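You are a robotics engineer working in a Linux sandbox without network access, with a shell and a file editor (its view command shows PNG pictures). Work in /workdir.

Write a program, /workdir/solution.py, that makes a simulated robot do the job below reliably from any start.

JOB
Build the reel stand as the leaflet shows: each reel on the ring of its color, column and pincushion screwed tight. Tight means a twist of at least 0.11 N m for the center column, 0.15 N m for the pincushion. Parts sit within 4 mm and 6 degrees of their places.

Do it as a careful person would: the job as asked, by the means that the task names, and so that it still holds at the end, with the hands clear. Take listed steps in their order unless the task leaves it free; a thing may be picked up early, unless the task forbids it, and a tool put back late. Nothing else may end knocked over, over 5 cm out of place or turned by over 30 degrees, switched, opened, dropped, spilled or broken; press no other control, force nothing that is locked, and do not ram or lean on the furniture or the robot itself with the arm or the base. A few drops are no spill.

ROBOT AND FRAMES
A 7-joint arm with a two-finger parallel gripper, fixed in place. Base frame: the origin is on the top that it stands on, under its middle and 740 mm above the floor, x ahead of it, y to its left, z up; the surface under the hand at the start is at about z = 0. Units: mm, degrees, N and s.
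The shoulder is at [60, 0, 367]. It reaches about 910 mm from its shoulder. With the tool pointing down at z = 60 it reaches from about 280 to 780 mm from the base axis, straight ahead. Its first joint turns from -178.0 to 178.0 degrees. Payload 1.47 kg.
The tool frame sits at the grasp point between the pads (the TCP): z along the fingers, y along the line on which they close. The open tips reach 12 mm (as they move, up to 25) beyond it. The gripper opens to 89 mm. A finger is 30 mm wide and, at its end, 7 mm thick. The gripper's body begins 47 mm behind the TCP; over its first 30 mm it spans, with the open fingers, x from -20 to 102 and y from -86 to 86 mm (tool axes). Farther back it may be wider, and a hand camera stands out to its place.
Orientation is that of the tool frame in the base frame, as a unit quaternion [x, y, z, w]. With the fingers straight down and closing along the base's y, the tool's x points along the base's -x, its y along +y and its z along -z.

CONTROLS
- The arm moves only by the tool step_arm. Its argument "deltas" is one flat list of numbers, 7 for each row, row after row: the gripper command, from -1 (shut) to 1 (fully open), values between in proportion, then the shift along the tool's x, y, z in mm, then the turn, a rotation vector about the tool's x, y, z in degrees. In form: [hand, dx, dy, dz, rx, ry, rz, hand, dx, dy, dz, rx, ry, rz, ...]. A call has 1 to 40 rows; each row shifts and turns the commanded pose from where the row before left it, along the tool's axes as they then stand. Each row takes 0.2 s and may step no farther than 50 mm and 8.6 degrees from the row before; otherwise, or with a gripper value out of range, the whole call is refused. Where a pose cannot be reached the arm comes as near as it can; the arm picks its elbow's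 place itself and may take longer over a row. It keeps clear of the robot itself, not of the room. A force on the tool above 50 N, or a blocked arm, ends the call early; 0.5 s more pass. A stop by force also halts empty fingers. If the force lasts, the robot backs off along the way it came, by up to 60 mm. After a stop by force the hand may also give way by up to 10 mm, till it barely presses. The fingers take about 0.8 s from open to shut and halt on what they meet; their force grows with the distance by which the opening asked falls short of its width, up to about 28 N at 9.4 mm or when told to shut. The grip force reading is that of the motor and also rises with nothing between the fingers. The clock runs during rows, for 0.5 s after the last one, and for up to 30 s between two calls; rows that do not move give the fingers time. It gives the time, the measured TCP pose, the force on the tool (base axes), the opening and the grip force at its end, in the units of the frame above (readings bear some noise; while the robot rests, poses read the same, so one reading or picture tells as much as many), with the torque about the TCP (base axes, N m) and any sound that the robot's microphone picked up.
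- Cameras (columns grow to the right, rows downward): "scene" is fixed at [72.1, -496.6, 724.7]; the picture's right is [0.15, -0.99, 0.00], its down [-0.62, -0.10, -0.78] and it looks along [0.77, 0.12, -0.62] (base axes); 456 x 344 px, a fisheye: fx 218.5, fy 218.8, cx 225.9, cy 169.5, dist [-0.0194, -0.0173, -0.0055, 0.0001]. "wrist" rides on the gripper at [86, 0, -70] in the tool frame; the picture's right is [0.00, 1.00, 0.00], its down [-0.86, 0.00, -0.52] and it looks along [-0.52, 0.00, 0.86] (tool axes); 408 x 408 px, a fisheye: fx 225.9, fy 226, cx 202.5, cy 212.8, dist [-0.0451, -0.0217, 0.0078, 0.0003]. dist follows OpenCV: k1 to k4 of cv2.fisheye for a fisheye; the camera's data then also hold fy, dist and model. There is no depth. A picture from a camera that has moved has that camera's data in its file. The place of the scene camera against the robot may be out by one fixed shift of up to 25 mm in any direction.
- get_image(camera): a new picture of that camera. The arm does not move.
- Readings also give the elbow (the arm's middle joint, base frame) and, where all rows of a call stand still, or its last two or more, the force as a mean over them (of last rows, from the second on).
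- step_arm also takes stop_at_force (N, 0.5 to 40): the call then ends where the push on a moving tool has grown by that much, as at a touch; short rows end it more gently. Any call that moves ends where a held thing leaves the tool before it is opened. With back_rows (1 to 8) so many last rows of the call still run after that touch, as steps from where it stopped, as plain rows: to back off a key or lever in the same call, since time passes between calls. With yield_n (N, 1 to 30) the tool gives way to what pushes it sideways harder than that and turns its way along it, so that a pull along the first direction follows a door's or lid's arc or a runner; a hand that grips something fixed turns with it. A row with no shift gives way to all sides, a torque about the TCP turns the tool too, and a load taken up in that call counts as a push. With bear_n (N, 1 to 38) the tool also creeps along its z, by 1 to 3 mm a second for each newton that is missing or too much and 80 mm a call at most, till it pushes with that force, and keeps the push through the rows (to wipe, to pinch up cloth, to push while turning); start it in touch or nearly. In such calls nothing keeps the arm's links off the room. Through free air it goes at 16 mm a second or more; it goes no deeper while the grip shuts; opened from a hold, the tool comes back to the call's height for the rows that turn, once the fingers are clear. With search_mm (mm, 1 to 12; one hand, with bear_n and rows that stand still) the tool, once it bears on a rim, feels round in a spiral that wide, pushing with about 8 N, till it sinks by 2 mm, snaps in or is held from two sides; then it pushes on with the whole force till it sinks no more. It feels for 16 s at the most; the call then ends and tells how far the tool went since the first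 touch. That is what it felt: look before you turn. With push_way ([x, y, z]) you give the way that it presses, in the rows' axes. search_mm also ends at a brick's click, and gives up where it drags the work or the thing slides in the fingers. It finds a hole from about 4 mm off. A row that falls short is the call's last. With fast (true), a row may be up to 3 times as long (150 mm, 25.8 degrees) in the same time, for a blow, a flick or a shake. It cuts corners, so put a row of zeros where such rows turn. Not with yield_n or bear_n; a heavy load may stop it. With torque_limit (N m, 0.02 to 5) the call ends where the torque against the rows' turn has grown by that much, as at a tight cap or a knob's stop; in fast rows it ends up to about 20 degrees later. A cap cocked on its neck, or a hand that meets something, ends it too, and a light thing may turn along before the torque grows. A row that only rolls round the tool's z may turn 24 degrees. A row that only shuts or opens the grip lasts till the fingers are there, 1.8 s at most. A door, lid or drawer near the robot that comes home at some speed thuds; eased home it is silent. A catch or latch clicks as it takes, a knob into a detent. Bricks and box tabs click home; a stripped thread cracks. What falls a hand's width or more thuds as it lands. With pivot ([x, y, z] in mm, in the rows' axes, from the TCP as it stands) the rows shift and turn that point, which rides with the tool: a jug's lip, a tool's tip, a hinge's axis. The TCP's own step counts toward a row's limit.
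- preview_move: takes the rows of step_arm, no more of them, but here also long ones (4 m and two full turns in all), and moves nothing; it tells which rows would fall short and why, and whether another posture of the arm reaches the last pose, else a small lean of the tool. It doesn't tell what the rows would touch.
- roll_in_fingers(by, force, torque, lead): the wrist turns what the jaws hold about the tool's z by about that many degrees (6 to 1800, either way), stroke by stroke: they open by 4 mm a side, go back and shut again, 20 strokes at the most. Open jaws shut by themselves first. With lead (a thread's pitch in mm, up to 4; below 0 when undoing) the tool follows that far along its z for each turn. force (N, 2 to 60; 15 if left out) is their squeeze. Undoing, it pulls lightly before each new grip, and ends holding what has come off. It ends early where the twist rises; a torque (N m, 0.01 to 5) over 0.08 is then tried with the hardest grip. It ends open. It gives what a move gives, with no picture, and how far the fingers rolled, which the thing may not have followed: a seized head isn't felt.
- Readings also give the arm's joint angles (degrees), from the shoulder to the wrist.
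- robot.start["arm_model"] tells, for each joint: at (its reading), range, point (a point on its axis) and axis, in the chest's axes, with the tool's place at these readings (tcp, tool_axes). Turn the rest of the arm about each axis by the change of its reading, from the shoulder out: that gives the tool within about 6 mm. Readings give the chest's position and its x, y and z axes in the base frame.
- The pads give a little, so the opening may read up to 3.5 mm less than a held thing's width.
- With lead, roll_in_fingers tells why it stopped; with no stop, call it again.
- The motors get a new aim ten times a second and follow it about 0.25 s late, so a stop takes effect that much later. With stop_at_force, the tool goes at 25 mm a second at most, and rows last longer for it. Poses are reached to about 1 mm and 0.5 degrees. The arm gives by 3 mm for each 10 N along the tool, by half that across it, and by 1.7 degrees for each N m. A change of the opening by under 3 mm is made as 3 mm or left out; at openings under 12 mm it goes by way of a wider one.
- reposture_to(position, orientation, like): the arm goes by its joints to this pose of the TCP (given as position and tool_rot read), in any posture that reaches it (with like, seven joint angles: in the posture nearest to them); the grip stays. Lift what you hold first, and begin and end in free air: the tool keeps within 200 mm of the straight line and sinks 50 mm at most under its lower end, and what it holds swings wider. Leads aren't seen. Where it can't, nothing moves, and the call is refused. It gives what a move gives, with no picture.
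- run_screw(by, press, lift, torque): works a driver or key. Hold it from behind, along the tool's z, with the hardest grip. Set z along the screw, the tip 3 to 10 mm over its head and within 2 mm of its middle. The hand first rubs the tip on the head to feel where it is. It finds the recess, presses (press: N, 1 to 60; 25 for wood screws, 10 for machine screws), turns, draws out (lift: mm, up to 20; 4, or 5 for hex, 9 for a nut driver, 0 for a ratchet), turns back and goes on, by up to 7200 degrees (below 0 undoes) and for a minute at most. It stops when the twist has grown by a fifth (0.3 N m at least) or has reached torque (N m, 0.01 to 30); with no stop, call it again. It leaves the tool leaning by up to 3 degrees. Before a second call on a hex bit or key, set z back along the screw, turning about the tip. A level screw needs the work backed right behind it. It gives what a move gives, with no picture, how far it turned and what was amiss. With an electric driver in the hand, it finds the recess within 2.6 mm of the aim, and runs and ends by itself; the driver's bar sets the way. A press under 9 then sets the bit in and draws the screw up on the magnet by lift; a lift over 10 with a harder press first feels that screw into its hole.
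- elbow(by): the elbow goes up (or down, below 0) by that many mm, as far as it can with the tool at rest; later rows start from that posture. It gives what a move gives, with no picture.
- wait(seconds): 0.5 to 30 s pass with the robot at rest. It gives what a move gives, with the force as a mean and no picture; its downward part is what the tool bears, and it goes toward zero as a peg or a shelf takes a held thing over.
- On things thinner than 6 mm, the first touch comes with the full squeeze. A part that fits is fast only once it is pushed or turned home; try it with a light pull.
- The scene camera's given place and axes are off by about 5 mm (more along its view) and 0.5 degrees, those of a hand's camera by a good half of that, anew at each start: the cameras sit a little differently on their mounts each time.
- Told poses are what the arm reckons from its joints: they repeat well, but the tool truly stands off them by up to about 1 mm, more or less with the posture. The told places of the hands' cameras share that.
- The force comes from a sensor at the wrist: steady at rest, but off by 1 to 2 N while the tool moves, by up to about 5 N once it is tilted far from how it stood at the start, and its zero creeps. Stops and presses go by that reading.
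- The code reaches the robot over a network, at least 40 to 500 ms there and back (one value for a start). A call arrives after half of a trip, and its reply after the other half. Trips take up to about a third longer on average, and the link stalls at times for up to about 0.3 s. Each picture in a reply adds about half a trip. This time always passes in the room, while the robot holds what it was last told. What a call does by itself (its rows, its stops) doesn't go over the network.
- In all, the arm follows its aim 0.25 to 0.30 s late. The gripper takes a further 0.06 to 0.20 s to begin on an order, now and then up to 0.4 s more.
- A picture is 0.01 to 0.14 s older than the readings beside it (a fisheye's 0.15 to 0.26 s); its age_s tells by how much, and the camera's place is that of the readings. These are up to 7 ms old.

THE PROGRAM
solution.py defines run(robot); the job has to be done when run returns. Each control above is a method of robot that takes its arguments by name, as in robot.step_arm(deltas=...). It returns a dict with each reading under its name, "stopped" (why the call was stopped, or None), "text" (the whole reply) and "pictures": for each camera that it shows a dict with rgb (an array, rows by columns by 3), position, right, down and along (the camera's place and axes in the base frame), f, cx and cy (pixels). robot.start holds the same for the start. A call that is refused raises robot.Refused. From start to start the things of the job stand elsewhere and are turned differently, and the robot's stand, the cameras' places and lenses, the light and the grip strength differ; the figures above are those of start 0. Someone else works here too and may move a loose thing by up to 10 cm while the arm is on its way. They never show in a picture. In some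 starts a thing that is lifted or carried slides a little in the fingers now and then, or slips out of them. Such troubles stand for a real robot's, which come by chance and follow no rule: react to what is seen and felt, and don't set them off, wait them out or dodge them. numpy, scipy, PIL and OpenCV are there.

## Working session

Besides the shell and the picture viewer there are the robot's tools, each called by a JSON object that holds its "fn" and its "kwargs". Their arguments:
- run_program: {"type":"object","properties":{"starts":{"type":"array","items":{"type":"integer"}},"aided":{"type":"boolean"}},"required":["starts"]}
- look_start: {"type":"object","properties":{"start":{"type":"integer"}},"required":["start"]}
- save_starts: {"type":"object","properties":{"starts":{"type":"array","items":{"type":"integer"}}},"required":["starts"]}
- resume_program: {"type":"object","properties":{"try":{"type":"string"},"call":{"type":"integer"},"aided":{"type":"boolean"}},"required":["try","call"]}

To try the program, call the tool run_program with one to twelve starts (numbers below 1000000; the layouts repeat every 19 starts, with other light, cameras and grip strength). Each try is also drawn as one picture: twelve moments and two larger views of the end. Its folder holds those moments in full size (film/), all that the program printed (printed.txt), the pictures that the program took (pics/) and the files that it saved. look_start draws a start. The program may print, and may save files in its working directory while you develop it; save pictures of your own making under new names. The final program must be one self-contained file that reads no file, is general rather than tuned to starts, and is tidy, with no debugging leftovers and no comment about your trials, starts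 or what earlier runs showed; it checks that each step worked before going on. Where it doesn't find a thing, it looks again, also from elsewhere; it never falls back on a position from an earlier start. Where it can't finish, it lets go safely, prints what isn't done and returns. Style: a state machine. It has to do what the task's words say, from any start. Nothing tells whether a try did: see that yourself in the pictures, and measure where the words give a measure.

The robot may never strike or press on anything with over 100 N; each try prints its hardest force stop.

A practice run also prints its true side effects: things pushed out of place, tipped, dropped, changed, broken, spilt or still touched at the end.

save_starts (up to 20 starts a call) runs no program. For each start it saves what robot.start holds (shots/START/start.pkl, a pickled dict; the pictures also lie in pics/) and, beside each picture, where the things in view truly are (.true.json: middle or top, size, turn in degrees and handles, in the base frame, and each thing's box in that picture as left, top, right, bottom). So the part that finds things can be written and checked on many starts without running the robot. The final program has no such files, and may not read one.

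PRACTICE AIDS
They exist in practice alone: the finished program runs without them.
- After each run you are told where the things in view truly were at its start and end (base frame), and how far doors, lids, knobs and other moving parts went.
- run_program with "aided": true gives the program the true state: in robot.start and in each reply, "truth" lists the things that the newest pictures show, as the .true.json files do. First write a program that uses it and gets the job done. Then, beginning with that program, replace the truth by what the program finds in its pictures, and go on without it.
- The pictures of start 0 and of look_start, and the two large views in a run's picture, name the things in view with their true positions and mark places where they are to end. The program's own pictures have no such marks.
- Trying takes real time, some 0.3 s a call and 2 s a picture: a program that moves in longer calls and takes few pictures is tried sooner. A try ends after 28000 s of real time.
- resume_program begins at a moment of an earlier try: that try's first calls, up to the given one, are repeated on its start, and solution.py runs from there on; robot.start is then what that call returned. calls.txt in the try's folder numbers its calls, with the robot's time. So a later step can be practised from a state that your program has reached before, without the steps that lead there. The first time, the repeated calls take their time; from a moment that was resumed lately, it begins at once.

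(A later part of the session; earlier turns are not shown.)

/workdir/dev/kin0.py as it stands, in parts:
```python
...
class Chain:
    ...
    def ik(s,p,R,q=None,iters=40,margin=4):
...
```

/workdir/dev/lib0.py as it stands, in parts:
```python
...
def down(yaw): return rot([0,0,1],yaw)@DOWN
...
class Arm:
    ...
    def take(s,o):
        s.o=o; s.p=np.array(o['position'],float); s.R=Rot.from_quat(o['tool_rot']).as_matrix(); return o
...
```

```bash
cd /workdir; head -c 8500 runs/005_start35/printed.txt; grep -c REF runs/005_start35/printed.txt; grep -E "^(rep|REF)" runs/005_start35/printed.txt | tail -n +12 | head -14
```

```text
rep [280 280 250] [ 51.8 -15.8   0.  146.8  -0.   49.   31.8] [0.] -> [280.0, 280.1, 250.3] [47.9, -15.8, 3.9, 146.7, 1.4, 49.1, 30.8] 3.4 None
t: 3.4
position: [280.0, 280.1, 250.3]
tool_rot: [0.985, 0.174, -0.001, 0.001]
contact_force: [0.1, 0.3, -0.1]
wrist_torque: [-0.04, 0.01, 0.0]
width: 88.9
grip_force: 0.0
joint angles: [47.9, -15.8, 3.9, 146.7, 1.4, 49.1, 30.8]
elbow: [37.9, -19.1, 663.1]
chest position: [0.0, -0.2, 367.1]
chest axes: [[1.0, 0.0, 0.0], [0.0, 1.0, 0.0], [0.0, 0.0, 1.0]]
rep [336. 301. 200.] [ 4.74e+01  1.00e-01 -0.00e+00  1.40e+02 -0.00e+00  3.99e+01  2.74e+01] [0.] -> [336.1, 300.5, 200.1] [45.4, 0.3, 2.0, 139.7, 0.1, 40.3, 27.4] 4.7 None
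rep [299. 287. 100.] [ 50.2  11.5  -0.  149.   -0.   19.5  30.2] [0.] -> [298.2, 287.4, 99.5] [46.7, 11.6, 3.3, 148.9, -1.9, 19.7, 31.7] 6.2 None
rep [259. 336. 200.] [ 59.3  -2.9   0.  143.5  -0.   39.4 -50.7] [0.] -> [259.3, 336.9, 200.1] [49.9, -3.0, 9.5, 143.6, 0.9, 39.1, -51.1] 8.9 None
rep [273. 299. 100.] [ 54.5  10.7  -0.  150.3  -0.   19.1 -55.5] [0.] -> [273.0, 298.6, 99.3] [52.4, 10.9, 1.9, 150.1, -0.7, 19.2, -54.9] 10.5 None
rep [301. 224. 200.] [ 42.9 -14.7   0.  155.6  -0.   39.1 112.9] [0.] -> [300.8, 224.1, 199.9] [41.2, -14.6, 1.8, 155.5, 0.7, 39.1, 112.4] 14.9 None
rep [287. 261. 100.] [ 49.    8.   -0.  154.5  -0.   17.6 119. ] [0.] -> [287.0, 261.6, 99.7] [48.6, 8.2, 0.4, 154.2, -0.2, 17.7, 119.1] 16.5 None
rep [224. 259. 200.] [  57.8  -19.4   -0.   159.7    0.    39.7 -142.2] [0.] -> [223.9, 259.3, 199.7] [58.8, -19.4, -1.3, 159.7, -0.4, 39.6, -142.2] 22.7 None
rep [261. 273. 100.] [  53.6    7.1   -0.   155.8   -0.    17.1 -146.4] [0.] -> [261.3, 272.7, 99.8] [56.7, 7.2, -2.9, 155.7, 2.0, 17.3, -148.2] 24.5 None
rep [305. 334. 200.] [ 53.7   1.2  -0.  138.7  -0.   40.1 -11.3] [0.] -> [305.2, 334.3, 199.8] [61.5, 1.3, -7.8, 138.5, 0.4, 40.3, -11.6] 28.3 None
rep [288. 298. 100.] [ 52.5  11.8  -0.  148.5  -0.   19.7 -12.5] [0.] -> [288.3, 297.7, 99.7] [53.4, 11.8, -0.8, 148.6, 0.3, 19.6, -12.8] 29.9 None
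0 [288.3, 297.9, 100.0] [0.843, 0.538, 0.0, 0.001] [53.5, 11.8, -0.8, 148.6, 0.3, 19.6, -12.7] 31.0
0 [288.3, 297.9, 99.9] [0.843, 0.538, 0.0, 0.001] [53.5, 11.8, -0.8, 148.6, 0.3, 19.6, -12.7] 32.0
0.3 [288.3, 297.8, 99.9] [0.843, 0.538, 0.0, 0.001] [53.5, 11.8, -0.8, 148.6, 0.3, 19.6, -12.7] 32.9
0.3 [289.4, 298.4, 100.1] [0.843, 0.538, 0.0, 0.001] [53.4, 11.9, -0.9, 148.4, 0.3, 19.7, -12.8] 33.8
0.3 [289.3, 298.4, 100.0] [0.843, 0.538, 0.0, 0.001] [53.4, 11.9, -0.9, 148.4, 0.3, 19.7, -12.8] 34.6
0.3 [288.5, 299.6, 99.8] [0.843, 0.538, 0.0, 0.001] [53.6, 11.9, -0.8, 148.3, 0.3, 19.7, -12.6] 35.6
0 [288.6, 299.5, 99.8] [0.843, 0.538, 0.0, 0.001] [53.5, 11.9, -0.8, 148.3, 0.3, 19.7, -12.6] 36.5
0 [288.6, 299.5, 99.8] [0.843, 0.538, 0.0, 0.001] [53.5, 11.9, -0.8, 148.3, 0.3, 19.7, -12.6] 37.4
-0.5 [288.6, 299.5, 99.8] [0.843, 0.538, 0.0, 0.001] [53.5, 11.9, -0.8, 148.3, 0.3, 19.7, -12.6] 38.2
-0.5 [288.3, 297.8, 99.7] [0.843, 0.538, 0.0, 0.001] [53.4, 11.8, -0.8, 148.6, 0.3, 19.6, -12.7] 39.2
0 [288.3, 298.0, 99.8] [0.843, 0.538, 0.0, 0.001] [53.4, 11.8, -0.8, 148.6, 0.3, 19.6, -12.7] 40.1
t: 41.7
position: [288.3, 298.0, 99.8]
tool_rot: [0.843, 0.538, 0.0, 0.001]
contact_force: [0.1, 0.2, -0.1]
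mean force: [0.07, 0.28, -0.15]
wrist_torque: [-0.05, 0.02, -0.01]
width: 88.9
grip_force: 0.2
joint angles: [53.4, 11.8, -0.8, 148.6, 0.3, 19.6, -12.7]
elbow: [127.1, 89.1, 643.0]
chest position: [0.0, -0.2, 367.1]
chest axes: [[1.0, 0.0, 0.0], [0.0, 1.0, 0.0], [0.0, 0.0, 1.0]]
0.5 66.9 0.0 [288.3, 298.0, 99.7] 43.0
0 44.8 0.0 [288.3, 297.9, 99.7] 44.6
-0.5 22.0 0.0 [288.3, 298.0, 99.7] 46.1
-0.8 8.0 0.1 [288.3, 298.0, 99.7] 47.9
-1 0.0 22.6 [288.3, 298.0, 99.7] 49.2
0.2 53.2 0.0 [288.4, 297.9, 99.7] 51.4
1 88.9 0.0 [288.4, 297.9, 99.6] 52.9
{'stopped': None, 'text': 'would fall short: row 2 (row 2: the arm is stretched; short by 247.0 mm and 0.0 degrees; no clear posture reaches the last pose from here)', 'would fall short': 'row 2 (row 2: the arm is stretched; short by 247.0 mm and 0.0 degrees; no clear posture reaches the last pose from here)', 'truth': [{'name': 'cotton reel', 'centre': [232.0, 499.0, 31.0], 'size': [35.0, 33.0, 46.0], 'yaw': 123.0, 'tilt': 0, 'foot_top_z': [8.0, 54.0]}, {'name': 'cotton reel', 'centre': [210.0, 386.0, 17.0], 'size': [35.0, 33.0, 46.0], 'yaw': 172.0, 'tilt': 90, 'foot_top_z': [0.0, 33.0]}, {'name': 'brass rod', 'centre': [330.0, 460.0, 52.0], 'size': [6.0, 6.0, 87.0], 'yaw': 90.0, 'tilt': 0, 'foot_top_z': [8.0, 95.0]}, {'name': 'cotton reel', 'centre': [257.0, 640.0, 23.0], 'size': [35.0, 33.0, 46.0], 'yaw': 167.0, 'tilt': 0, 'foot_top_z': [0.0, 46.0]}, {'name': 'top plate', 'centre': [293.0, -3.0, 26.0], 'size': [108.0, 106.0, 18.0], 'yaw': -88.0, 'tilt': 0, 'foot_top_z': [17.0, 35.0]}, {'name': 'thimble', 'centre': [219.0, 45.0, 19.0], 'size': [20.0, 19.0, 22.0], 'yaw': 92.0, 'tilt': 0, 'foot_top_z': [8.0, 31.0]}, {'name': 'center column', 'centre': [377.0, -7.0, 21.0], 'size': [27.0, 26.0, 90.0], 'yaw': -148.0, 'tilt': 90, 'foot_top_z':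 [6.0, 36.0]}, {'name': 'pincushion', 'centre': [245.0, 111.0, 31.0], 'size': [56.0, 56.0, 45.0], 'yaw': 92.0, 'tilt': 0, 'foot_top_z': [8.0, 53.0]}, {'name': 'stand foot', 'centre': [280.0, 280.0, 21.0], 'size': [172.0, 172.0, 41.0], 'yaw': -90.0, 'tilt': 0, 'foot_top_z': [0.0, 41.0]}, {'name': 'reel board', 'centre': [290.0, 510.0, 16.0], 'size': [190.0, 150.0, 32.0], 'yaw': -90.0, 'tilt': 0, 'foot_top_z': [0.0, 32.0]}, {'name': 'top parts board', 'centre': [292.0, 42.0, 9.0], 'size': [220.0, 180.0, 17.0], 'yaw': -88.0, 'tilt': 0, 'foot_top_z': [0.0, 17.0]}, {'name': 'small neck band', 'centre': [450.0, 598.0, 2.0], 'corners': [[418.0, 683.0, 1.0], [415.0, 518.0, 1.0], [484.0, 519.0, 2.0], [484.0, 683.0, 1.0]], 'top_z': 3.0, 'own_corners': [[415.0, 518.0, 1.0], [481.0, 518.0, 1.0], [484.0, 519.0, 2.0], [417.0, 518.0, 3.0]], 'lies_open': 0.56}, {'name': 'stand leaflet', 'centre': [567.0, 49.0, 133.0], 'size': [420.0, 193.0, 265.0], 'yaw': -91.0, 'tilt': 0, 'foot_top_z': [0.0, 265.0]}], 'pictures': {}}
{'stopped': None, 'text': 'every row is in reach', 'every row is in reach': '', 'truth': [{'name': 'cotton reel', 'centre': [232.0, 499.0, 31.0], 'size': [35.0, 33.0, 46.0], 'yaw': 123.0, 'tilt': 0, 'foot_top_z': [8.0, 54.0]}, {'name': 'cotton reel', 'centre': [210.0, 386.0, 17.0], 'size': [35.0, 33.0, 46.0], 'yaw': 172.0, 'tilt': 90, 'foot_top_z': [0.0, 33.0]}, {'name': 'brass rod', 'centre': [330.0, 460.0, 52.0], 'size': [6.0, 6.0, 87.0], 'yaw': 90.0, 'tilt': 0, 'foot_top_z': [8.0, 95.0]}, {'name': 'cotton reel', 'centre': [257.0, 640.0, 23.0], 'size': [35.0, 33.0, 46.0], 'yaw': 167.0, 'tilt': 0, 'foot_top_z': [0.0, 46.0]}, {'name': 'top plate', 'centre': [293.0, -3.0, 26.0], 'size': [108.0, 106.0, 18.0], 'yaw': -88.0, 'tilt': 0, 'foot_top_z': [17.0, 35.0]}, {'name': 'thimble',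 'centre': [219.0, 45.0, 19.0], 'size': [20.0, 19.0, 22.0], 'yaw': 92.0, 'tilt': 0, 'foot_top_z': [8.0, 31.0]}, {'name': 'center column', 'centre': [377.0, -7.0, 21.0], 'size': [27.0, 26.0, 90.0], 'yaw': -148.0, 'tilt': 90, 'foot_top_z': [6.0, 36.0]}, {'name': 'pincushion', 'centre': [245.0, 111.0, 31.0], 'size': [56.0, 56.0, 45.0], 'yaw': 92.0, 'tilt': 0, 'foot_top_z': [8.0, 53.0]}, {'name': 'stand foot', 'centre': [280.0, 280.0, 21.0], 'size': [172.0, 172.0, 41.0], 'yaw': -90.0, 'tilt': 0, 'foot_top_z': [0.0, 41.0]}, {'name': 'reel board', 'centre': [290.0, 510.0, 16.0], 'size': [190.0, 150.0, 32.0], 'yaw': -90.0, 'tilt': 0, 'foot_top_z': [0.0, 32.0]}, {'name': 'top parts board', 'centre': [292.0, 42.0, 9.0], 'size': [220.0, 180.0, 17.0], 'yaw': -88.0, 'tilt': 0, 'foot_top_z': [0.0, 17.0]}, {'name': 'small neck band', 'centre': [450.0, 598.0, 2.0], 'corners': [[418.0, 683.0, 1.0], [415.0, 518.0, 1.0], [484.0, 519.0, 2.0], [484.0, 683.0, 1.0]], 'top_z': 3.0, 'own_corners': [[415.0, 518.0, 1.0], [481.0, 518.0, 1.0], [484.0, 519.0, 2.0], [417.0, 518.0, 3.0]], 'lies_open': 0.56}, {'name': 'stand leaflet', 'centre': [567.0, 49.0, 133.0], 'size': [420.0, 193.0, 265.0], 'yaw': -91.0, 'tilt': 0, 'foot_top_z': [0.0, 265.0]}], 'pictures': {}}
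rep [377  -7 220] [ -1.3 -20.2  -0.  156.4   0.   43.9   0. ] [0.] -> [376.8, -7.8, 219.7] [-1.2, -20.3, -0.1, 156.5, -0.2, 43.8, 0.2] 55.5 None
go [377.  -7. 130.] -> [376.2, -6.0, 130.4] ang err 0.43 [-1.0, -3.2, -0.2, 160.2, 0.3, 23.2, -0.5] [-0.2, -0.3, 0.2] 56.8 []
go [377.  -7.  75.] -> [377.3, -6.9, 75.1] ang err 0.39 [-1.1, 10.5, -0.1, 159.2, 0.9, 10.4, -0.6] [-0.3, 0.0, -0.3] 58.1 []0
rep [377  -7 220] [ -1.3 -20.2  -0.  156.4   0.   43.9   0. ] [0.] -> [376.8, -7.8, 219.7] [-1.2, -20.3, -0.1, 156.5, -0.2, 43.8, 0.2] 55.5 None
rep [377  -7 220] [ -1.3 -20.2   0.  156.4   0.   43.9  90. ] [0.] -> [376.9, -7.1, 219.9] [-3.7, -20.3, 2.5, 156.4, 1.3, 43.8, 89.2] 62.5 None
rep [377  -7 220] [ -1.3 -20.2  -0.  156.4   0.   43.9 -90. ] [0.] -> [376.5, -7.1, 219.7] [0.0, -20.2, -1.5, 156.4, -0.4, 43.9, -89.6] 71.1 None
rep [293  -3 220] [ -0.7 -42.6  -0.  170.9   0.   51.7   0. ] [0.] -> [292.7, -3.0, 219.5] [-1.0, -42.9, 0.2, 171.2, 0.2, 51.5, 0.0] 78.0 None
rep [293  -3 220] [ -0.7 -42.6  -0.  170.9   0.   51.7  90. ] [0.] -> [292.8, -3.2, 219.8] [-2.0, -42.8, 1.6, 171.1, 1.2, 51.6, 89.0] 85.2 None
rep [293  -3 220] [ -0.7 -42.6  -0.  170.9   0.   51.7 -90. ] [0.] -> [293.0, -3.0, 219.7] [0.2, -42.6, -1.2, 171.0, -0.9, 51.7, -89.3] 93.6 None
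rep [245 111 220] [ 31.  -48.6  -0.  173.7   0.   54.9   0. ] [0.] -> [244.9, 111.2, 220.2] [30.7, -48.4, 0.4, 173.5, 0.4, 55.1, -0.4] 100.4 None
rep [245 111 220] [ 31.  -48.6  -0.  173.7   0.   54.9  90. ] [0.] -> [245.1, 111.1, 220.0] [29.4, -48.8, 2.1, 173.8, 1.8, 54.8, 88.8] 107.2 None
rep [245 111 220] [ 31.  -48.6  -0.  173.7   0.   54.9 -90. ] [0.] -> [244.6, 111.1, 219.8] [32.4, -48.6, -1.8, 173.6, -1.5, 55.0, -88.8] 115.7 None
rep [219  45 220] [ 15.8 -71.1  -0.  177.   -0.   70.    0. ] [42.11] -> [219.2, 44.9, 220.1] [16.9, -70.5, -1.6, 181.0, -1.6, 69.4, 1.0] 122.5 None
rep [219  45 220] [ 15.8 -71.1  -0.  177.   -0.   70.   90. ] [42.12] -> [218.9, 45.0, 219.7] [14.7, -70.5, 1.4, 181.0, 1.4, 69.5, 89.1] 128.8 None
rep [219  45 220] [ 15.8 -71.1  -0.  177.   -0.   70.  -90. ] [42.09] -> [218.7, 45.3, 219.5] [16.7, -70.5, -0.6, 181.1, -0.9, 69.4, -88.8] 138.7 None
rep [232 499 220] [ 71.   18.   -0.  112.3  -0.   49.7   0. ] [0.] -> [232.6, 499.1, 219.7] [70.0, 18.1, 1.0, 112.3, -0.3, 49.6, 0.3] 146.5 None
rep [232 499 220] [ 71.   18.   -0.  112.3  -0.   49.7  90. ] [0.] -> [232.1, 499.2, 219.8] [70.0, 18.1, 1.1, 112.3, -0.7, 49.6, 90.7] 153.3 None
```

```bash
cd /workdir; cat dev/lib0.py dev/kin0.py > solution.py; cat >> solution.py <<'E'
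def run(robot):
    a=Arm(robot); ch=Chain(robot.start)
    p=np.array([280,280,150.]);R=down(230)
    q,e=ch.ik(p,R)
    a.take(robot.reposture_to(position=p.tolist(),orientation=Rot.from_matrix(R).as_quat().tolist(),like=np.degrees(q[0]).tolist()))
    log=[]
    def mv(tag,rows,**k):
        nonlocal p
        o=a.take(robot.step_arm(deltas=[float(x) for d in rows for x in [1,*d,0,0,0]],**k))
        p=p+R@np.sum(rows,0)
        log.append((tag,p.copy(),a.p.copy(),o['joint angles'],Rot.from_matrix(R.T@a.R).as_rotvec(degrees=True),o['t'],o['contact_force']))
    for i in range(24): mv('z',[[0,0,.25]])
    for i in range(24): mv('-z',[[0,0,-.25]])
    for i in range(16): mv('y',[[0,.25,0]])
    for i in range(16): mv('-y',[[0,-.25,0]])
    for i in range(8):
        mv('far',[[0,0,20]]); mv('back',[[0,0,-20]])
    for i in range(6):
        mv('farS',[[0,0,2]]*10,stop_at_force=5); mv('backS',[[0,0,-2]]*10,stop_at_force=5)
    for i in range(4):
        mv('farY',[[0,0,2]]*10,yield_n=5); mv('backY',[[0,0,-2]]*10,yield_n=5)
    for i in range(4):
        mv('farW',[[0,0,20]]+[[0,0,0]]*10); mv('backW',[[0,0,-20]]+[[0,0,0]]*10)
    pickle.dump(log,open('log.pkl','wb'))
E
```

```text
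(no output)
```

{"fn": "run_program", "kwargs": {"starts": [35]}}

```text
start 35: the program ran to its end; ended at 167 s after 125 calls; force stops 0; side effects: none; picture: runs/006_start35/film.png
truly, at the start (base frame, mm): brass rod middle [330.0, 560.0, 52.0], turned 90.0 degrees; cotton reel middle [232.0, 499.0, 31.0], turned 123.0 degrees; brass rod middle [330.0, 510.0, 52.0], turned 90.0 degrees; cotton reel middle [210.0, 386.0, 17.0], turned 172.0 degrees; brass rod middle [330.0, 460.0, 52.0], turned 90.0 degrees; cotton reel middle [257.0, 640.0, 23.0], turned 167.0 degrees; top plate middle [293.0, -3.0, 26.0], turned -88.0 degrees; thimble middle [219.0, 45.0, 19.0], turned 92.0 degrees; center column middle [377.0, -7.0, 21.0], turned -148.0 degrees; pincushion middle [245.0, 111.0, 31.0], turned 92.0 degrees; stand foot middle [280.0, 280.0, 21.0], turned -90.0 degrees; reel board middle [290.0, 510.0, 16.0], turned -90.0 degrees
truly, at the end (base frame, mm): cotton reel middle [232.0, 499.0, 31.0], turned 123.0 degrees; cotton reel middle [210.0, 386.0, 17.0], turned 172.0 degrees; brass rod middle [330.0, 460.0, 52.0], turned 90.0 degrees; cotton reel middle [257.0, 640.0, 23.0], turned 167.0 degrees; top plate middle [293.0, -3.0, 26.0], turned -88.0 degrees; thimble middle [219.0, 45.0, 19.0], turned 92.0 degrees; center column middle [377.0, -7.0, 21.0], turned -148.0 degrees; pincushion middle [245.0, 111.0, 31.0], turned 92.0 degrees; stand foot middle [280.0, 280.0, 21.0], turned -90.0 degrees; reel board middle [290.0, 510.0, 16.0], turned -90.0 degrees; top parts board middle [292.0, 42.0, 9.0], turned -88.0 degrees; stand leaflet middle [567.0, 49.0, 133.0], turned -91.0 degrees; small neck band middle [450.0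, 598.0, 2.0], its own corners [[415.0, 518.0, 1.0], [481.0, 518.0, 1.0], [484.0, 519.0, 2.0], [417.0, 518.0, 3.0]], 56% lying open
```

```bash
cd /workdir; python3 -c "
import pickle,glob,numpy as np
np.set_printoptions(precision=1,suppress=True,linewidth=200)
for t,p,m,j,r,tt,f in pickle.load(open(sorted(glob.glob('runs/*/log.pkl'))[-1],'rb')): print(t,'%.2f'%p[2],m-p,*j,tt)
"
```

```text
z 149.75 [-0.2  0.3  0.4] 52.5 -0.8 -0.7 152.2 0.5 28.7 1.1 3.8
z 149.50 [-0.2  0.3  0.6] 52.5 -0.8 -0.7 152.2 0.5 28.6 1.1 4.7
z 149.25 [-0.2  0.3  0.8] 52.5 -0.8 -0.7 152.2 0.5 28.6 1.1 5.5
z 149.00 [-0.6  0.2  0. ] 52.5 -0.6 -0.7 152.2 0.5 28.4 1.1 6.5
z 148.75 [-0.5  0.2  0.3] 52.5 -0.6 -0.7 152.2 0.5 28.4 1.1 7.3
z 148.50 [-0.5  0.2  0.6] 52.5 -0.6 -0.7 152.2 0.5 28.4 1.1 8.2
z 148.25 [-0.5  0.2  0.8] 52.5 -0.6 -0.7 152.2 0.5 28.4 1.1 9.2
z 148.00 [-0.5  0.2  1.1] 52.5 -0.6 -0.7 152.2 0.5 28.4 1.1 10.1
z 147.75 [-0.3  0.1 -0.2] 52.5 -0.4 -0.6 152.2 0.5 28.2 1.1 11.0
z 147.50 [-0.3  0.2  0.2] 52.5 -0.4 -0.6 152.2 0.5 28.2 1.1 11.9
z 147.25 [-0.3  0.2  0.4] 52.5 -0.4 -0.6 152.2 0.5 28.2 1.1 12.8
z 147.00 [-0.3  0.2  0.7] 52.5 -0.4 -0.6 152.2 0.5 28.2 1.1 13.7
z 146.75 [-0.3  0.2  0.9] 52.5 -0.4 -0.6 152.2 0.5 28.2 1.1 14.8
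z 146.50 [-0.5  0.1  0.3] 52.5 -0.2 -0.6 152.3 0.5 28.0 1.1 15.7
z 146.25 [-0.5  0.2  0.7] 52.5 -0.2 -0.6 152.3 0.5 28.0 1.1 16.6
z 146.00 [-0.5  0.2  0.9] 52.5 -0.2 -0.6 152.3 0.5 28.0 1.1 17.5
z 145.75 [-0.5  0.2  1.2] 52.5 -0.2 -0.6 152.3 0.5 28.0 1.1 18.4
z 145.50 [-0.5  0.2  1.4] 52.5 -0.2 -0.6 152.3 0.5 28.0 1.1 19.3
z 145.25 [-0.5  0.2  0.4] 52.5 0.0 -0.6 152.3 0.5 27.8 1.1 20.2
z 145.00 [-0.5  0.2  0.7] 52.5 0.0 -0.6 152.3 0.5 27.8 1.1 21.1
z 144.75 [-0.5  0.2  0.9] 52.5 0.0 -0.6 152.3 0.5 27.8 1.1 22.0
z 144.50 [-0.5  0.2  1.2] 52.5 0.0 -0.6 152.3 0.5 27.8 1.1 22.9
z 144.25 [-0.5  0.2  1.4] 52.5 0.0 -0.6 152.3 0.5 27.8 1.1 23.9
z 144.00 [-0.5  0.3  0.8] 52.5 0.2 -0.6 152.3 0.6 27.6 1.1 24.8
-z 144.25 [-0.5  0.3  0.6] 52.5 0.2 -0.6 152.3 0.6 27.6 1.1 25.6
-z 144.50 [-0.4  0.1  1.3] 52.4 0.0 -0.6 152.3 0.5 27.8 1.1 26.5
-z 144.75 [-0.4  0.1  0.9] 52.5 0.0 -0.6 152.3 0.5 27.8 1.1 27.4
-z 145.00 [-0.4  0.1  0.8] 52.5 0.0 -0.6 152.3 0.5 27.8 1.1 28.3
-z 145.25 [-0.4  0.1  0.6] 52.5 0.0 -0.6 152.3 0.5 27.8 1.1 29.2
-z 145.50 [-0.4  0.1  0.2] 52.4 0.0 -0.6 152.3 0.5 27.8 1.1 30.1
-z 145.75 [-0.4  0.1  0.8] 52.4 -0.2 -0.6 152.3 0.5 28.0 1.1 31.0
-z 146.00 [-0.5  0.   0.5] 52.4 -0.2 -0.6 152.3 0.5 28.0 1.1 31.9
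-z 146.25 [-0.5  0.   0.2] 52.4 -0.2 -0.6 152.3 0.5 28.0 1.1 32.8
-z 146.50 [-0.5  0.   0. ] 52.4 -0.2 -0.6 152.3 0.5 28.0 1.1 33.7
-z 146.75 [-0.4  0.2  1.2] 52.4 -0.4 -0.6 152.3 0.5 28.1 1.1 34.6
-z 147.00 [-0.5  0.2  0.7] 52.4 -0.3 -0.6 152.3 0.5 28.2 1.1 35.5
-z 147.25 [-0.5  0.2  0.6] 52.4 -0.3 -0.6 152.3 0.5 28.2 1.1 36.5
-z 147.50 [-0.5  0.1  0.3] 52.4 -0.3 -0.6 152.3 0.5 28.2 1.1 37.4
-z 147.75 [-0.5  0.2  0.1] 52.4 -0.3 -0.6 152.3 0.5 28.2 1.1 38.2
-z 148.00 [-0.3  0.1  0.7] 52.4 -0.6 -0.6 152.3 0.5 28.3 1.1 39.2
-z 148.25 [-0.4  0.   0.3] 52.4 -0.5 -0.6 152.3 0.5 28.4 1.1 40.1
-z 148.50 [-0.4  0.   0.1] 52.4 -0.5 -0.6 152.3 0.5 28.4 1.1 41.0
-z 148.75 [-0.4  0.  -0.2] 52.4 -0.5 -0.6 152.3 0.5 28.4 1.1 41.9
-z 149.00 [-0.4  0.  -0.4] 52.4 -0.5 -0.6 152.3 0.5 28.4 1.1 42.8
-z 149.25 [-0.6  0.1  0.3] 52.4 -0.7 -0.6 152.2 0.5 28.6 1.1 43.7
-z 149.50 [-0.6  0.1  0. ] 52.4 -0.7 -0.6 152.2 0.5 28.6 1.1 44.6
-z 149.75 [-0.6  0.1 -0.2] 52.4 -0.7 -0.6 152.2 0.5 28.6 1.1 45.5
-z 150.00 [-0.6  0.  -0.5] 52.4 -0.7 -0.6 152.2 0.5 28.6 1.1 46.4
y 150.00 [-0.8  0.2 -0.5] 52.4 -0.7 -0.6 152.2 0.5 28.6 1.1 47.3
y 150.00 [-0.3 -0.4 -0.3] 52.3 -0.7 -0.7 152.3 0.5 28.5 1.0 48.1
y 150.00 [-0.5 -0.2 -0.4] 52.3 -0.7 -0.7 152.3 0.5 28.5 1.0 49.1
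y 150.00 [-0.7 -0.1 -0.4] 52.3 -0.7 -0.7 152.3 0.5 28.5 1.0 50.0
y 150.00 [-0.9  0.1 -0.4] 52.3 -0.7 -0.7 152.3 0.5 28.5 1.0 50.9
y 150.00 [ 0.5  0.2 -0.5] 52.2 -0.6 -0.7 152.1 0.5 28.6 0.8 51.8
y 150.00 [ 0.2  0.3 -0.5] 52.2 -0.6 -0.7 152.1 0.5 28.6 0.8 52.7
y 150.00 [-0.   0.6 -0.5] 52.2 -0.6 -0.7 152.1 0.5 28.6 0.8 53.6
y 150.00 [-0.2  0.7 -0.5] 52.2 -0.6 -0.7 152.1 0.5 28.6 0.8 54.5
y 150.00 [-0.4  0.9 -0.5] 52.2 -0.6 -0.7 152.1 0.5 28.6 0.8 55.4
y 150.00 [-0.6  1.1 -0.5] 52.2 -0.6 -0.7 152.1 0.5 28.6 0.8 56.3
y 150.00 [ 0.   0.3 -0.6] 52.1 -0.6 -0.8 152.2 0.5 28.5 0.6 57.2
y 150.00 [-0.2  0.6 -0.6] 52.1 -0.6 -0.8 152.2 0.5 28.5 0.6 58.1
y 150.00 [-0.4  0.7 -0.6] 52.1 -0.6 -0.8 152.2 0.5 28.5 0.6 59.0
y 150.00 [-0.6  0.9 -0.6] 52.1 -0.6 -0.8 152.2 0.5 28.5 0.6 60.1
y 150.00 [-0.1  0.2  0.8] 52.1 -0.9 -0.9 152.2 0.5 28.7 0.5 61.0
-y 150.00 [0.  0.1 0.6] 52.1 -0.8 -0.9 152.2 0.5 28.7 0.5 61.9
-y 150.00 [-0.6  0.7  0.4] 52.1 -0.8 -0.8 152.1 0.5 28.7 0.6 62.8
-y 150.00 [-0.3  0.5  0.4] 52.1 -0.8 -0.8 152.2 0.5 28.7 0.6 63.6
-y 150.00 [-0.1  0.3  0.4] 52.1 -0.8 -0.8 152.2 0.5 28.7 0.6 64.5
-y 150.00 [0.1 0.2 0.4] 52.1 -0.8 -0.8 152.2 0.5 28.7 0.6 65.5
-y 150.00 [0.3 0.  0.4] 52.1 -0.8 -0.8 152.2 0.5 28.7 0.6 66.4
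-y 150.00 [-0.3  0.7  0.4] 52.2 -0.8 -0.7 152.1 0.5 28.7 0.8 67.3
-y 150.00 [-0.   0.4  0.4] 52.2 -0.8 -0.7 152.1 0.5 28.7 0.8 68.2
-y 150.00 [0.2 0.3 0.4] 52.2 -0.8 -0.7 152.1 0.5 28.7 0.8 69.1
-y 150.00 [0.4 0.2 0.4] 52.2 -0.8 -0.7 152.1 0.5 28.7 0.8 70.0
-y 150.00 [0.5 0.  0.4] 52.2 -0.8 -0.7 152.1 0.5 28.7 0.8 70.9
-y 150.00 [-0.9  0.1  0.3] 52.3 -0.9 -0.6 152.3 0.5 28.7 1.0 71.8
-y 150.00 [-0.6 -0.   0.3] 52.3 -0.9 -0.6 152.3 0.5 28.7 1.0 72.7
-y 150.00 [-0.4 -0.2  0.3] 52.3 -0.9 -0.6 152.3 0.5 28.7 1.0 73.6
-y 150.00 [-0.2 -0.3  0.3] 52.3 -0.9 -0.6 152.3 0.5 28.7 1.0 74.5
-y 150.00 [ 0.  -0.5  0.3] 52.3 -0.9 -0.6 152.3 0.5 28.7 1.0 75.4
far 130.00 [ 0.6 -0.3 -0.2] 52.1 3.2 -0.4 152.4 0.7 24.6 0.8 76.3
back 150.00 [ 0.  -0.4  0.2] 52.0 -1.0 -0.3 152.4 0.5 28.6 1.0 77.2
far 130.00 [ 0.4 -0.3 -0.4] 51.8 3.2 -0.1 152.4 0.7 24.6 0.9 78.1
back 150.00 [ 0.1 -0.1  0.7] 51.7 -0.9 0.1 152.2 0.5 28.7 1.0 79.1
far 130.00 [ 0.1 -0.2  0.3] 51.5 3.1 0.2 152.4 0.6 24.6 0.9 80.0
back 150.00 [ 0.  -0.6 -0.3] 51.4 -0.8 0.3 152.4 0.5 28.5 1.0 80.9
far 130.00 [-0.5 -0.4  0. ] 51.2 3.1 0.5 152.5 0.6 24.6 0.9 81.8
back 150.00 [ 0.  -0.5  0.1] 51.1 -0.9 0.6 152.3 0.5 28.5 1.0 82.7
far 130.00 [ 0.3 -0.2  0.2] 50.9 3.1 0.8 152.4 0.5 24.7 0.9 83.7
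back 150.00 [ 0.1 -0.5  0.4] 50.8 -0.9 0.9 152.3 0.6 28.6 1.0 84.5
far 130.00 [ 0.1 -0.3 -0.5] 50.6 3.2 1.1 152.4 0.5 24.5 1.0 85.5
back 150.00 [-0.3 -0.9 -0.4] 50.5 -0.9 1.3 152.4 0.6 28.5 1.0 86.3
far 130.00 [-0.1 -0.5 -0.1] 50.3 3.1 1.4 152.5 0.4 24.6 1.0 87.2
back 150.00 [ 0.5 -0.3  0. ] 50.2 -0.8 1.5 152.2 0.6 28.6 0.9 88.1
far 130.00 [0.4 0.  0.2] 50.0 3.1 1.7 152.4 0.4 24.7 1.1 89.0
back 150.00 [-0.3 -0.4  0.1] 49.9 -0.9 1.8 152.3 0.6 28.6 1.0 89.9
farS 130.00 [ 0.2  0.  -0.2] 49.7 3.1 2.0 152.5 0.4 24.5 1.1 92.6
backS 150.00 [ 0.2 -0.4  0.4] 49.6 -0.9 2.1 152.3 0.6 28.7 0.9 95.3
farS 130.00 [ 0.3 -0.3 -0.4] 49.4 3.2 2.2 152.4 0.3 24.5 1.1 98.0
backS 150.00 [-0.3  0.2  0. ] 49.4 -0.8 2.5 152.2 0.6 28.6 1.0 100.7
farS 130.00 [-0.3  0.1 -0.3] 49.2 3.2 2.6 152.4 0.3 24.5 1.2 103.4
backS 150.00 [-0.3  0.3  0.3] 49.1 -0.9 2.8 152.2 0.6 28.7 1.0 106.1
farS 130.00 [-0.3 -0.2  0.3] 48.9 3.0 2.8 152.5 0.3 24.6 1.2 108.8
backS 150.00 [0.3 0.1 0.3] 48.8 -0.8 3.0 152.2 0.6 28.7 1.0 111.5
farS 130.00 [0.  0.1 0.2] 48.6 3.0 3.1 152.4 0.2 24.6 1.2 114.2
backS 150.00 [0.3 0.4 0.3] 48.5 -0.8 3.3 152.2 0.6 28.6 1.0 116.9
farS 130.00 [ 0.   0.  -0.5] 48.4 3.2 3.4 152.4 0.2 24.5 1.3 119.6
backS 150.00 [0.5 0.5 0.1] 48.2 -0.7 3.5 152.1 0.6 28.6 0.9 122.3
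farY 130.00 [ 0.2  0.  -0.3] 48.1 3.2 3.6 152.4 0.1 24.5 1.3 125.0
backY 150.00 [ 0.1 -0.2  0.1] 47.9 -0.8 3.8 152.3 0.6 28.6 0.9 127.7
farY 130.00 [ 0.1 -0.1 -0.5] 47.8 3.2 3.9 152.5 0.1 24.5 1.3 130.4
backY 150.00 [ 0.3 -0.3  0.4] 47.7 -0.9 4.1 152.2 0.7 28.7 0.9 133.1
farY 130.00 [ 0.3  0.  -0.3] 47.5 3.2 4.1 152.4 0.1 24.5 1.3 135.8
backY 150.00 [ 0.1 -0.3  0.4] 47.4 -0.9 4.3 152.3 0.7 28.6 0.9 138.5
farY 130.00 [ 0.  -0.5 -0.4] 47.2 3.1 4.4 152.5 0.0 24.5 1.3 141.2
backY 150.00 [-0.1 -0.2  0.1] 47.1 -0.8 4.6 152.3 0.7 28.6 0.9 143.9
farW 130.00 [ 0.4 -0.2  0.3] 47.0 3.0 4.7 152.5 0.0 24.6 1.3 146.8
backW 150.00 [ 0.  -0.6 -0.3] 46.9 -0.7 4.9 152.3 0.7 28.5 0.9 149.7
farW 130.00 [ 0.1 -0.2 -0.1] 46.7 3.1 4.9 152.5 0.0 24.5 1.4 152.6
backW 150.00 [ 0.5 -0.2 -0.3] 46.6 -0.7 5.2 152.2 0.7 28.6 0.9 155.5
farW 130.00 [ 0.   0.  -0.1] 46.4 3.1 5.2 152.5 -0.1 24.5 1.4 158.4
backW 150.00 [0. 0. 0.] 46.3 -0.8 5.5 152.2 0.7 28.7 0.9 161.3
farW 130.00 [-0.3 -0.2 -0.2] 46.1 3.1 5.5 152.5 -0.1 24.4 1.5 164.2
backW 150.00 [-0.2 -0.3  0. ] 46.0 -0.8 5.8 152.2 0.7 28.7 0.9 167.1
```

```bash
cd /workdir; cat > dev/mont.py <<'E'
import sys,cv2,numpy as np
def mont(files,out,cols=3,s=1.5,crop=None):
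    ims=[]
    for f in files:
        im=cv2.imread(f) if isinstance(f,str) else f
        if crop: im=im[crop[1]:crop[3],crop[0]:crop[2]]
        im=cv2.resize(im,None,fx=s,fy=s,interpolation=cv2.INTER_CUBIC)
        if isinstance(f,str): cv2.putText(im,f.split('/')[-1][:-4],(3,16),0,0.55,(0,255,255),1)
        ims.append(im)
    H=max(i.shape[0] for i in ims);W=max(i.shape[1] for i in ims)
    ims=[cv2.copyMakeBorder(i,0,H-i.shape[0],0,W-i.shape[1],0) for i in ims]
    while len(ims)%cols: ims.append(ims[0]*0)
    cv2.imwrite(out,np.vstack([np.hstack(ims[k:k+cols]) for k in range(0,len(ims),cols)]))
if __name__=='__main__':
    cols=int(sys.argv[1]);s=float(sys.argv[2]);crop=eval(sys.argv[3])
    mont(sys.argv[4:],'tmp/a.png',cols,s,crop)
E
cd runs/005_start35; python3 -c "
import sys;sys.path.insert(0,'/workdir/dev')
from mont import *
mont([n+'.png' for n in 'foot1 foot3 col1 col3 plate1 plate3 pin1 thim1 reel1 lreel1 rod1 grip-0.8'.split()],'/workdir/tmp/a.png',4,2,(90,60,320,310))"
```

```text
(no output)
```

View /workdir/tmp/a.png

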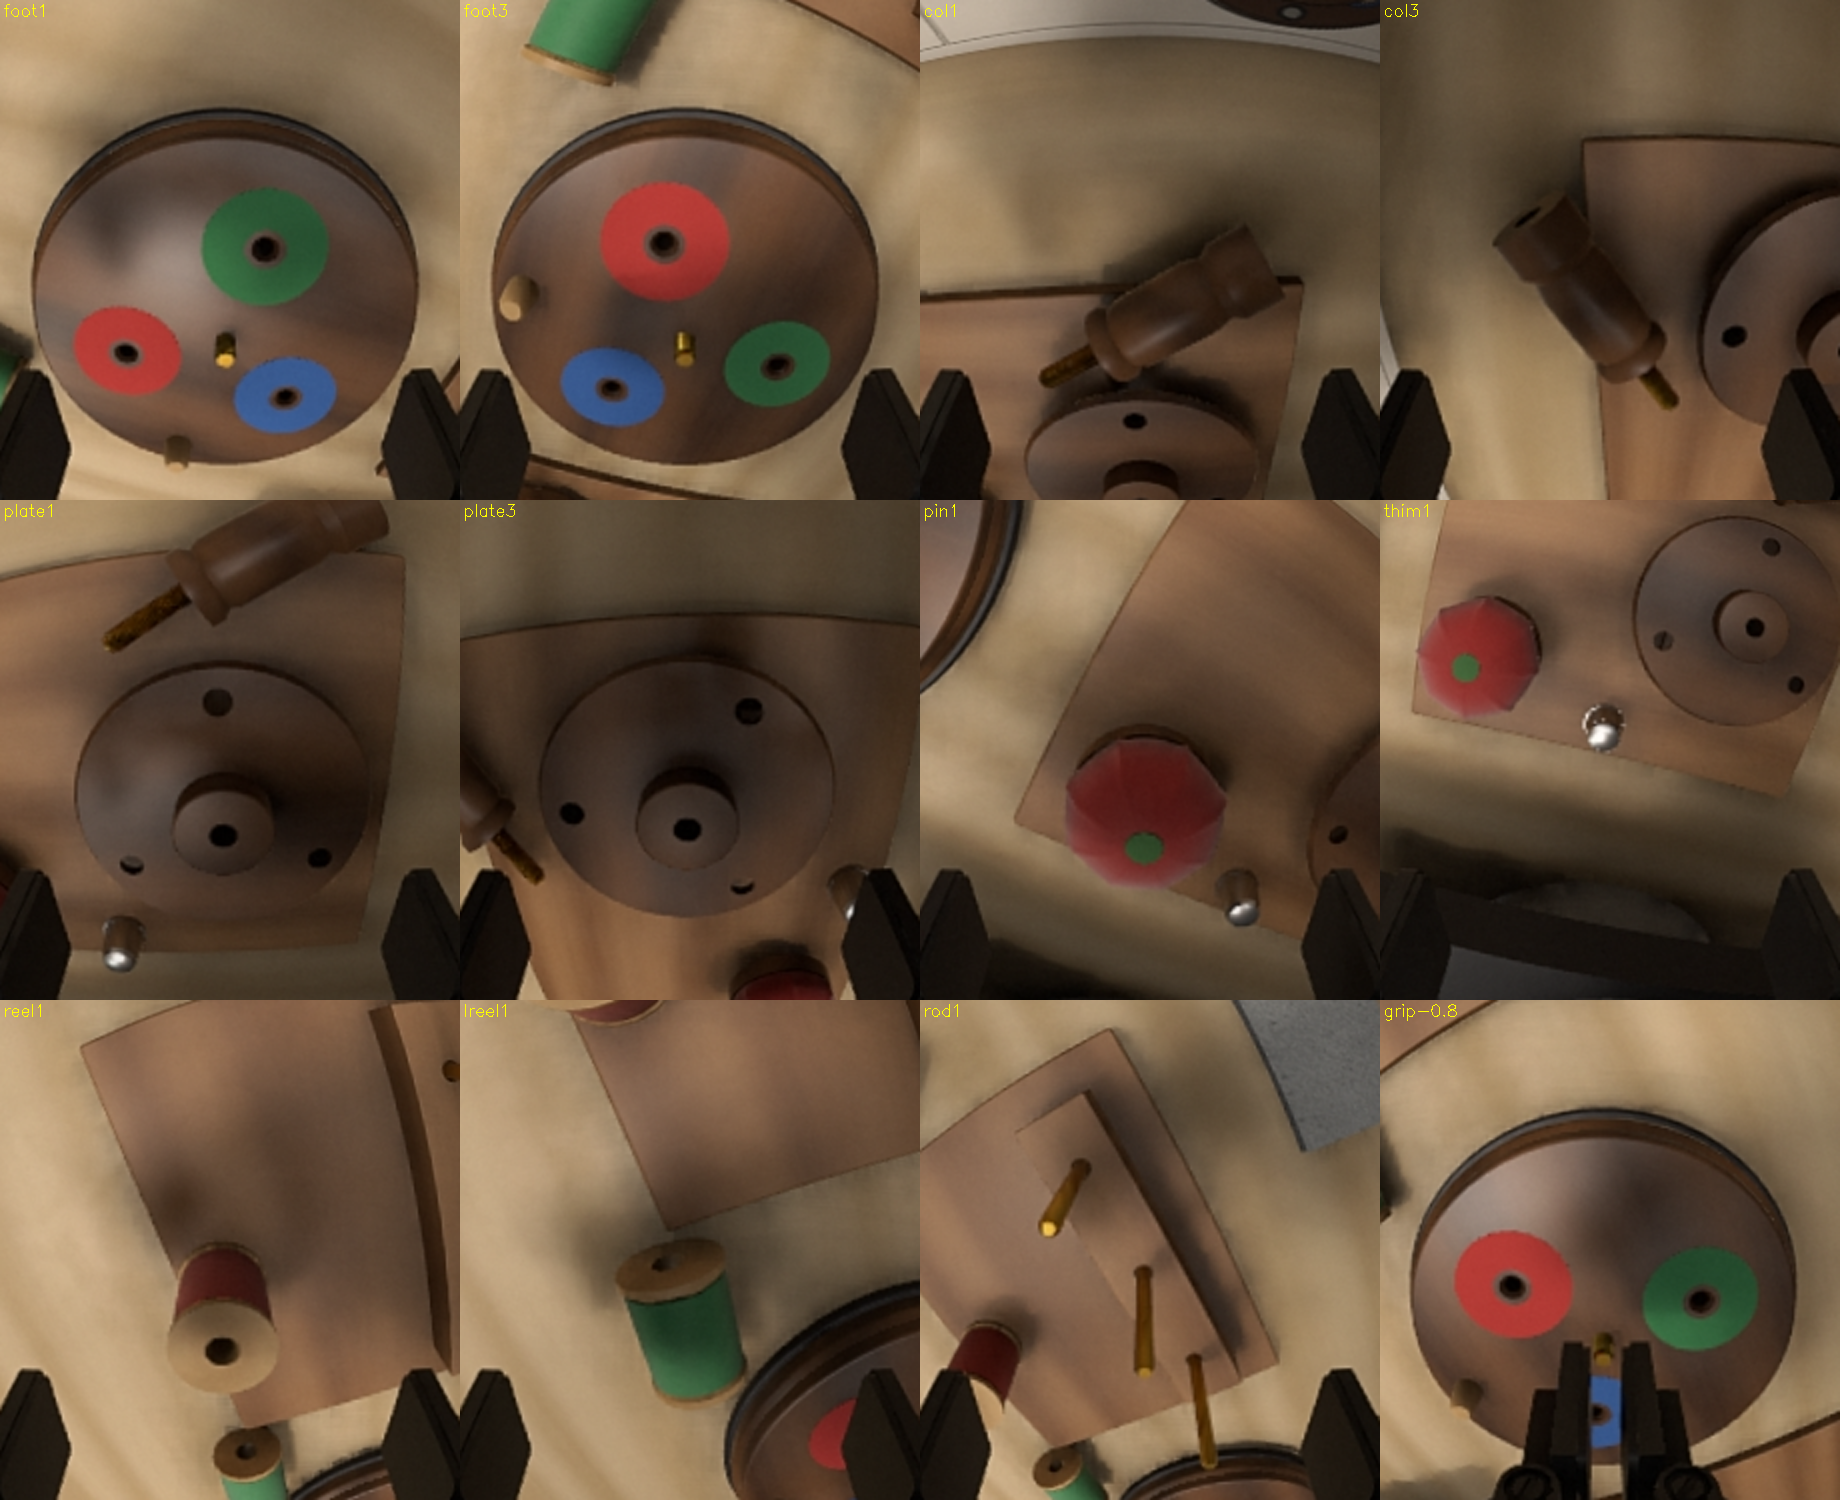

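```bash
cd /workdir; cat > dev/cam0.py <<'E'
import numpy as np, cv2, pickle
from scipy.spatial.transform import Rotation as Rot
from scipy.optimize import least_squares
from scipy.ndimage import map_coordinates
np.set_printoptions(precision=2,suppress=True,linewidth=200)
class V:
    def __init__(s,f):
        d=pickle.load(open(f,'rb')); s.d=d; p=d['pic']; s.rgb=p['rgb']; s.pic=p
        s.R0=Rot.from_matrix(np.array([p['right'],p['down'],p['along']]).T).as_matrix(); s.c0=np.array(p['position']); s.set(np.zeros(6))
        s.img=s.rgb.astype(np.float32)
    def set(s,x):
        s.R=s.R0@Rot.from_rotvec(x[3:6],degrees=True).as_matrix(); s.c=s.c0+s.R0@x[:3]
    def proj(s,P):
        q=(P-s.c)@s.R; r=np.hypot(q[...,0],q[...,1])+1e-9; th=np.arctan2(r,q[...,2]); k=s.pic['dist']; t2=th*th
        d=th*(1+t2*(k[0]+t2*(k[1]+t2*(k[2]+t2*k[3]))))/r
        return np.stack([s.pic['f']*q[...,0]*d+s.pic['cx'],s.pic['fy']*q[...,1]*d+s.pic['cy']],-1)
    def ray(s,uv):
        uv=np.asarray(uv,float); x=(uv[...,0]-s.pic['cx'])/s.pic['f']; y=(uv[...,1]-s.pic['cy'])/s.pic['fy']; d=np.hypot(x,y)+1e-9; th=d.copy(); k=s.pic['dist']
        for _ in range(8): t2=th*th; th=d/(1+t2*(k[0]+t2*(k[1]+t2*(k[2]+t2*k[3]))))
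        return np.stack([x/d*np.sin(th),y/d*np.sin(th),np.cos(th)],-1)@s.R.T
    def samp(s,uv,img=None):
        img=s.img if img is None else img
        return np.stack([map_coordinates(img[...,c],[uv[...,1],uv[...,0]],order=1) for c in range(3)],-1)
    def ortho(s,o,ex,ey,w,h,res):
        X,Y=np.meshgrid(np.arange(-w,w,res),np.arange(-h,h,res))
        uv=s.proj(np.array(o)+X[...,None]*np.array(ex)+Y[...,None]*np.array(ey)).astype(np.float32)
        return cv2.remap(s.rgb,uv[...,0],uv[...,1],cv2.INTER_CUBIC)
E
cat > tmp/cal.py <<'E'
import sys; sys.path.insert(0,'dev')
from cam0 import *
vs=[V(f'runs/005_start35/foot{k}.pkl') for k in range(10)]
t=np.linspace(0,2*np.pi,48,endpoint=False); C=np.stack([np.cos(t),np.sin(t),0*t],1)
def centres(x): 
    a=np.radians(x[9]+np.array([0,120,240])); return np.stack([x[6]+x[10]*np.cos(a),x[7]+x[10]*np.sin(a),x[8]+0*a],1)
x=np.array([0,0,0,0,0,0,280,280,24,0,44,21.,1,0,0])
for it in range(6):
    obs=[]
    for i,v in enumerate(vs):
        v.set(x)
        for k,c in enumerate(centres(x)):
            P=c+x[11]*C; uv=v.proj(P); n=v.proj(P+C*.1)-uv; tg=np.roll(uv,1,0)-np.roll(uv,-1,0); nn=np.stack([tg[:,1],-tg[:,0]],1); nn/=np.linalg.norm(nn,axis=1)[:,None]; nn*=np.sign((nn*n).sum(1))[:,None]
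            s=np.arange(-8,8.01,.25) if it<3 else np.arange(-3,3.01,.25)
            pr=v.samp(uv[:,None]+s[None,:,None]*nn[:,None]); ch=[1,0,2][k]; sc=pr[...,ch]*1.5-pr.sum(-1)*.5
            g=np.maximum(0,-(sc[:,4:]-sc[:,:-4])); j=g.argmax(1); ss=s[2:-2]
            w=g*(np.abs(ss[None]-ss[j][:,None])<1.6); off=(w*ss).sum(1)/(w.sum(1)+1e-9)
            ok=g.max(1)>12
            obs.append((i,k,ok,uv+off[:,None]*nn,nn))
    def res(x,parts=False):
        out=[]
        for v in vs: v.set(x)
        cs=centres(x)
        for i,k,ok,uv,nn in obs:
            p=vs[i].proj(cs[k]+x[11]*C); 
            out.append(((p-uv)*nn).sum(1)[ok])
        return out if parts else np.concatenate(out+[x[12:]])
    x=least_squares(res,x,loss='soft_l1',f_scale=.3).x; r=res(x); print(x,np.sqrt(np.mean(r**2)),np.median(abs(r)))
for (i,k,ok,uv,nn),r in zip(obs,res(x,True)):
    s=np.linalg.lstsq(np.c_[nn[ok],np.ones(ok.sum())],r,rcond=None)[0]; print(i,k,s,end=' ' if k<2 else '\n')
np.save('tmp/cal35.npy',x)
E
python3 tmp/cal.py
```

```text
[ -1.03 -21.33  44.83  -0.04   0.43  -0.19 279.93 280.21 -22.78   0.27  40.74  22.18   0.     0.     0.  ] 0.28137310997939474 0.16460171691220238
[ -0.88 -25.49  51.02  -0.04   0.39   0.01 279.91 280.22 -30.73   0.07  40.84  22.42   0.     0.     0.  ] 0.20411666446502877 0.12534616330514642
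[ -0.9  -26.1   52.09  -0.05   0.39  -0.01 279.91 280.22 -31.89   0.1   40.83  22.41   0.     0.     0.  ] 0.2069424253852762 0.14908743371458344
[ -0.9  -26.57  52.9   -0.05   0.39  -0.01 279.91 280.23 -32.83   0.09  40.83  22.41   0.     0.     0.  ] 0.20759423410718789 0.1525711616657326
[ -0.9  -26.29  52.43  -0.05   0.39  -0.01 279.91 280.22 -32.27   0.09  40.82  22.41   0.     0.     0.  ] 0.20790763046131697 0.15200856944360827
[ -0.9  -26.56  52.88  -0.05   0.39  -0.01 279.91 280.22 -32.79   0.1   40.82  22.41   0.     0.     0.  ] 0.208059061682887 0.15214984711676524
0 0 [-0.04  0.14  0.12] 0 1 [0.04 0.14 0.09] 0 2 [-0.11  0.14 -0.04]
1 0 [0.21 0.1  0.11] 1 1 [0.13 0.12 0.07] 1 2 [ 0.27  0.21 -0.09]
2 0 [-0.02  0.07 -0.02] 2 1 [-0.08  0.1   0.04] 2 2 [-0.02  0.1  -0.06]
3 0 [-0.06 -0.41 -0.01] 3 1 [-0.06 -0.36  0.1 ] 3 2 [ 0.05 -0.25 -0.01]
4 0 [ 0.07 -0.08 -0.02] 4 1 [ 0.06 -0.08 -0.02] 4 2 [ 0.04 -0.01  0.  ]
5 0 [-0.36 -0.06  0.11] 5 1 [-0.21  0.04 -0.03] 5 2 [-0.08  0.05  0.04]
6 0 [ 0.2  -0.11 -0.04] 6 1 [ 0.01 -0.04 -0.04] 6 2 [ 0.08 -0.09 -0.05]
7 0 [-0.09 -0.03 -0.09] 7 1 [-0.15  0.07 -0.08] 7 2 [-0.05  0.12 -0.1 ]
8 0 [-0.06 -0.02  0.02] 8 1 [-0.09 -0.04  0.08] 8 2 [-0.01 -0.04 -0.03]
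9 0 [ 0.12 -0.08  0.02] 9 1 [ 0.08 -0.03  0.07] 9 2 [ 0.13  0.   -0.09]
```

```bash
cd /workdir; sed -i 's/out+\[x\[12:\]\]/out+[x[12:],[(x[8]-ZF)*50]]/; s/^t=np.lin/ZF=22\nt=np.lin/; s/,44,21.,1/,41,22.,1/' tmp/cal.py; python3 tmp/cal.py | sed -n 6p; cat > tmp/prof.py <<'E'
import sys; sys.path.insert(0,'dev')
from cam0 import *
from mont import mont
x=np.load('tmp/cal35.npy')
def L(n):
    v=V(f'runs/005_start35/{n}.pkl'); v.set(x); return v
def grid(im,w,h,res,step=10):
    im=(255*(im/255.)**0.7).astype(np.uint8)[:,:,::-1].copy()
    for a in range(-int(w//step)*step,int(w)+1,step):
        for b in range(-int(h//step)*step,int(h)+1,step):
            cv2.drawMarker(im,(int((a+w)/res),int((b+h)/res)),(0,255,255) if a and b else (255,0,255),0,5)
    return im
def side(n,c,a,w,h,res=.2):
    v=L(n); c=np.array(c,float); a=np.array(a,float); a/=np.linalg.norm(a); e=np.cross(a,c-v.c); e/=np.linalg.norm(e)
    return grid(v.ortho(c,a,e,w,h,res),w,h,res)
def top(n,c,w,res=.2):
    return grid(L(n).ortho(c,[1,0,0],[0,-1,0],w,w,res),w,w,res)
if __name__=='__main__':
    a=[np.cos(np.radians(-148-90)),np.sin(np.radians(-148-90)),0]
    ims=[side(n,[377,-7,21],a,60,25) for n in ('col1','plate1','col5')]
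    ims+=[top('plate1',[293,-3,25],60),top('plate3',[293,-3,25],60),top('plate1',[293,-3,35],60)]
    mont(ims,'tmp/a.png',3,1)
E
python3 tmp/prof.py
```

```text
[ -0.89   1.75   6.08  -0.05   0.4   -0.03 279.96 280.18  22.     0.12  40.81  22.4    0.     0.     0.  ] 0.217304226946954 0.15587940427612446
```

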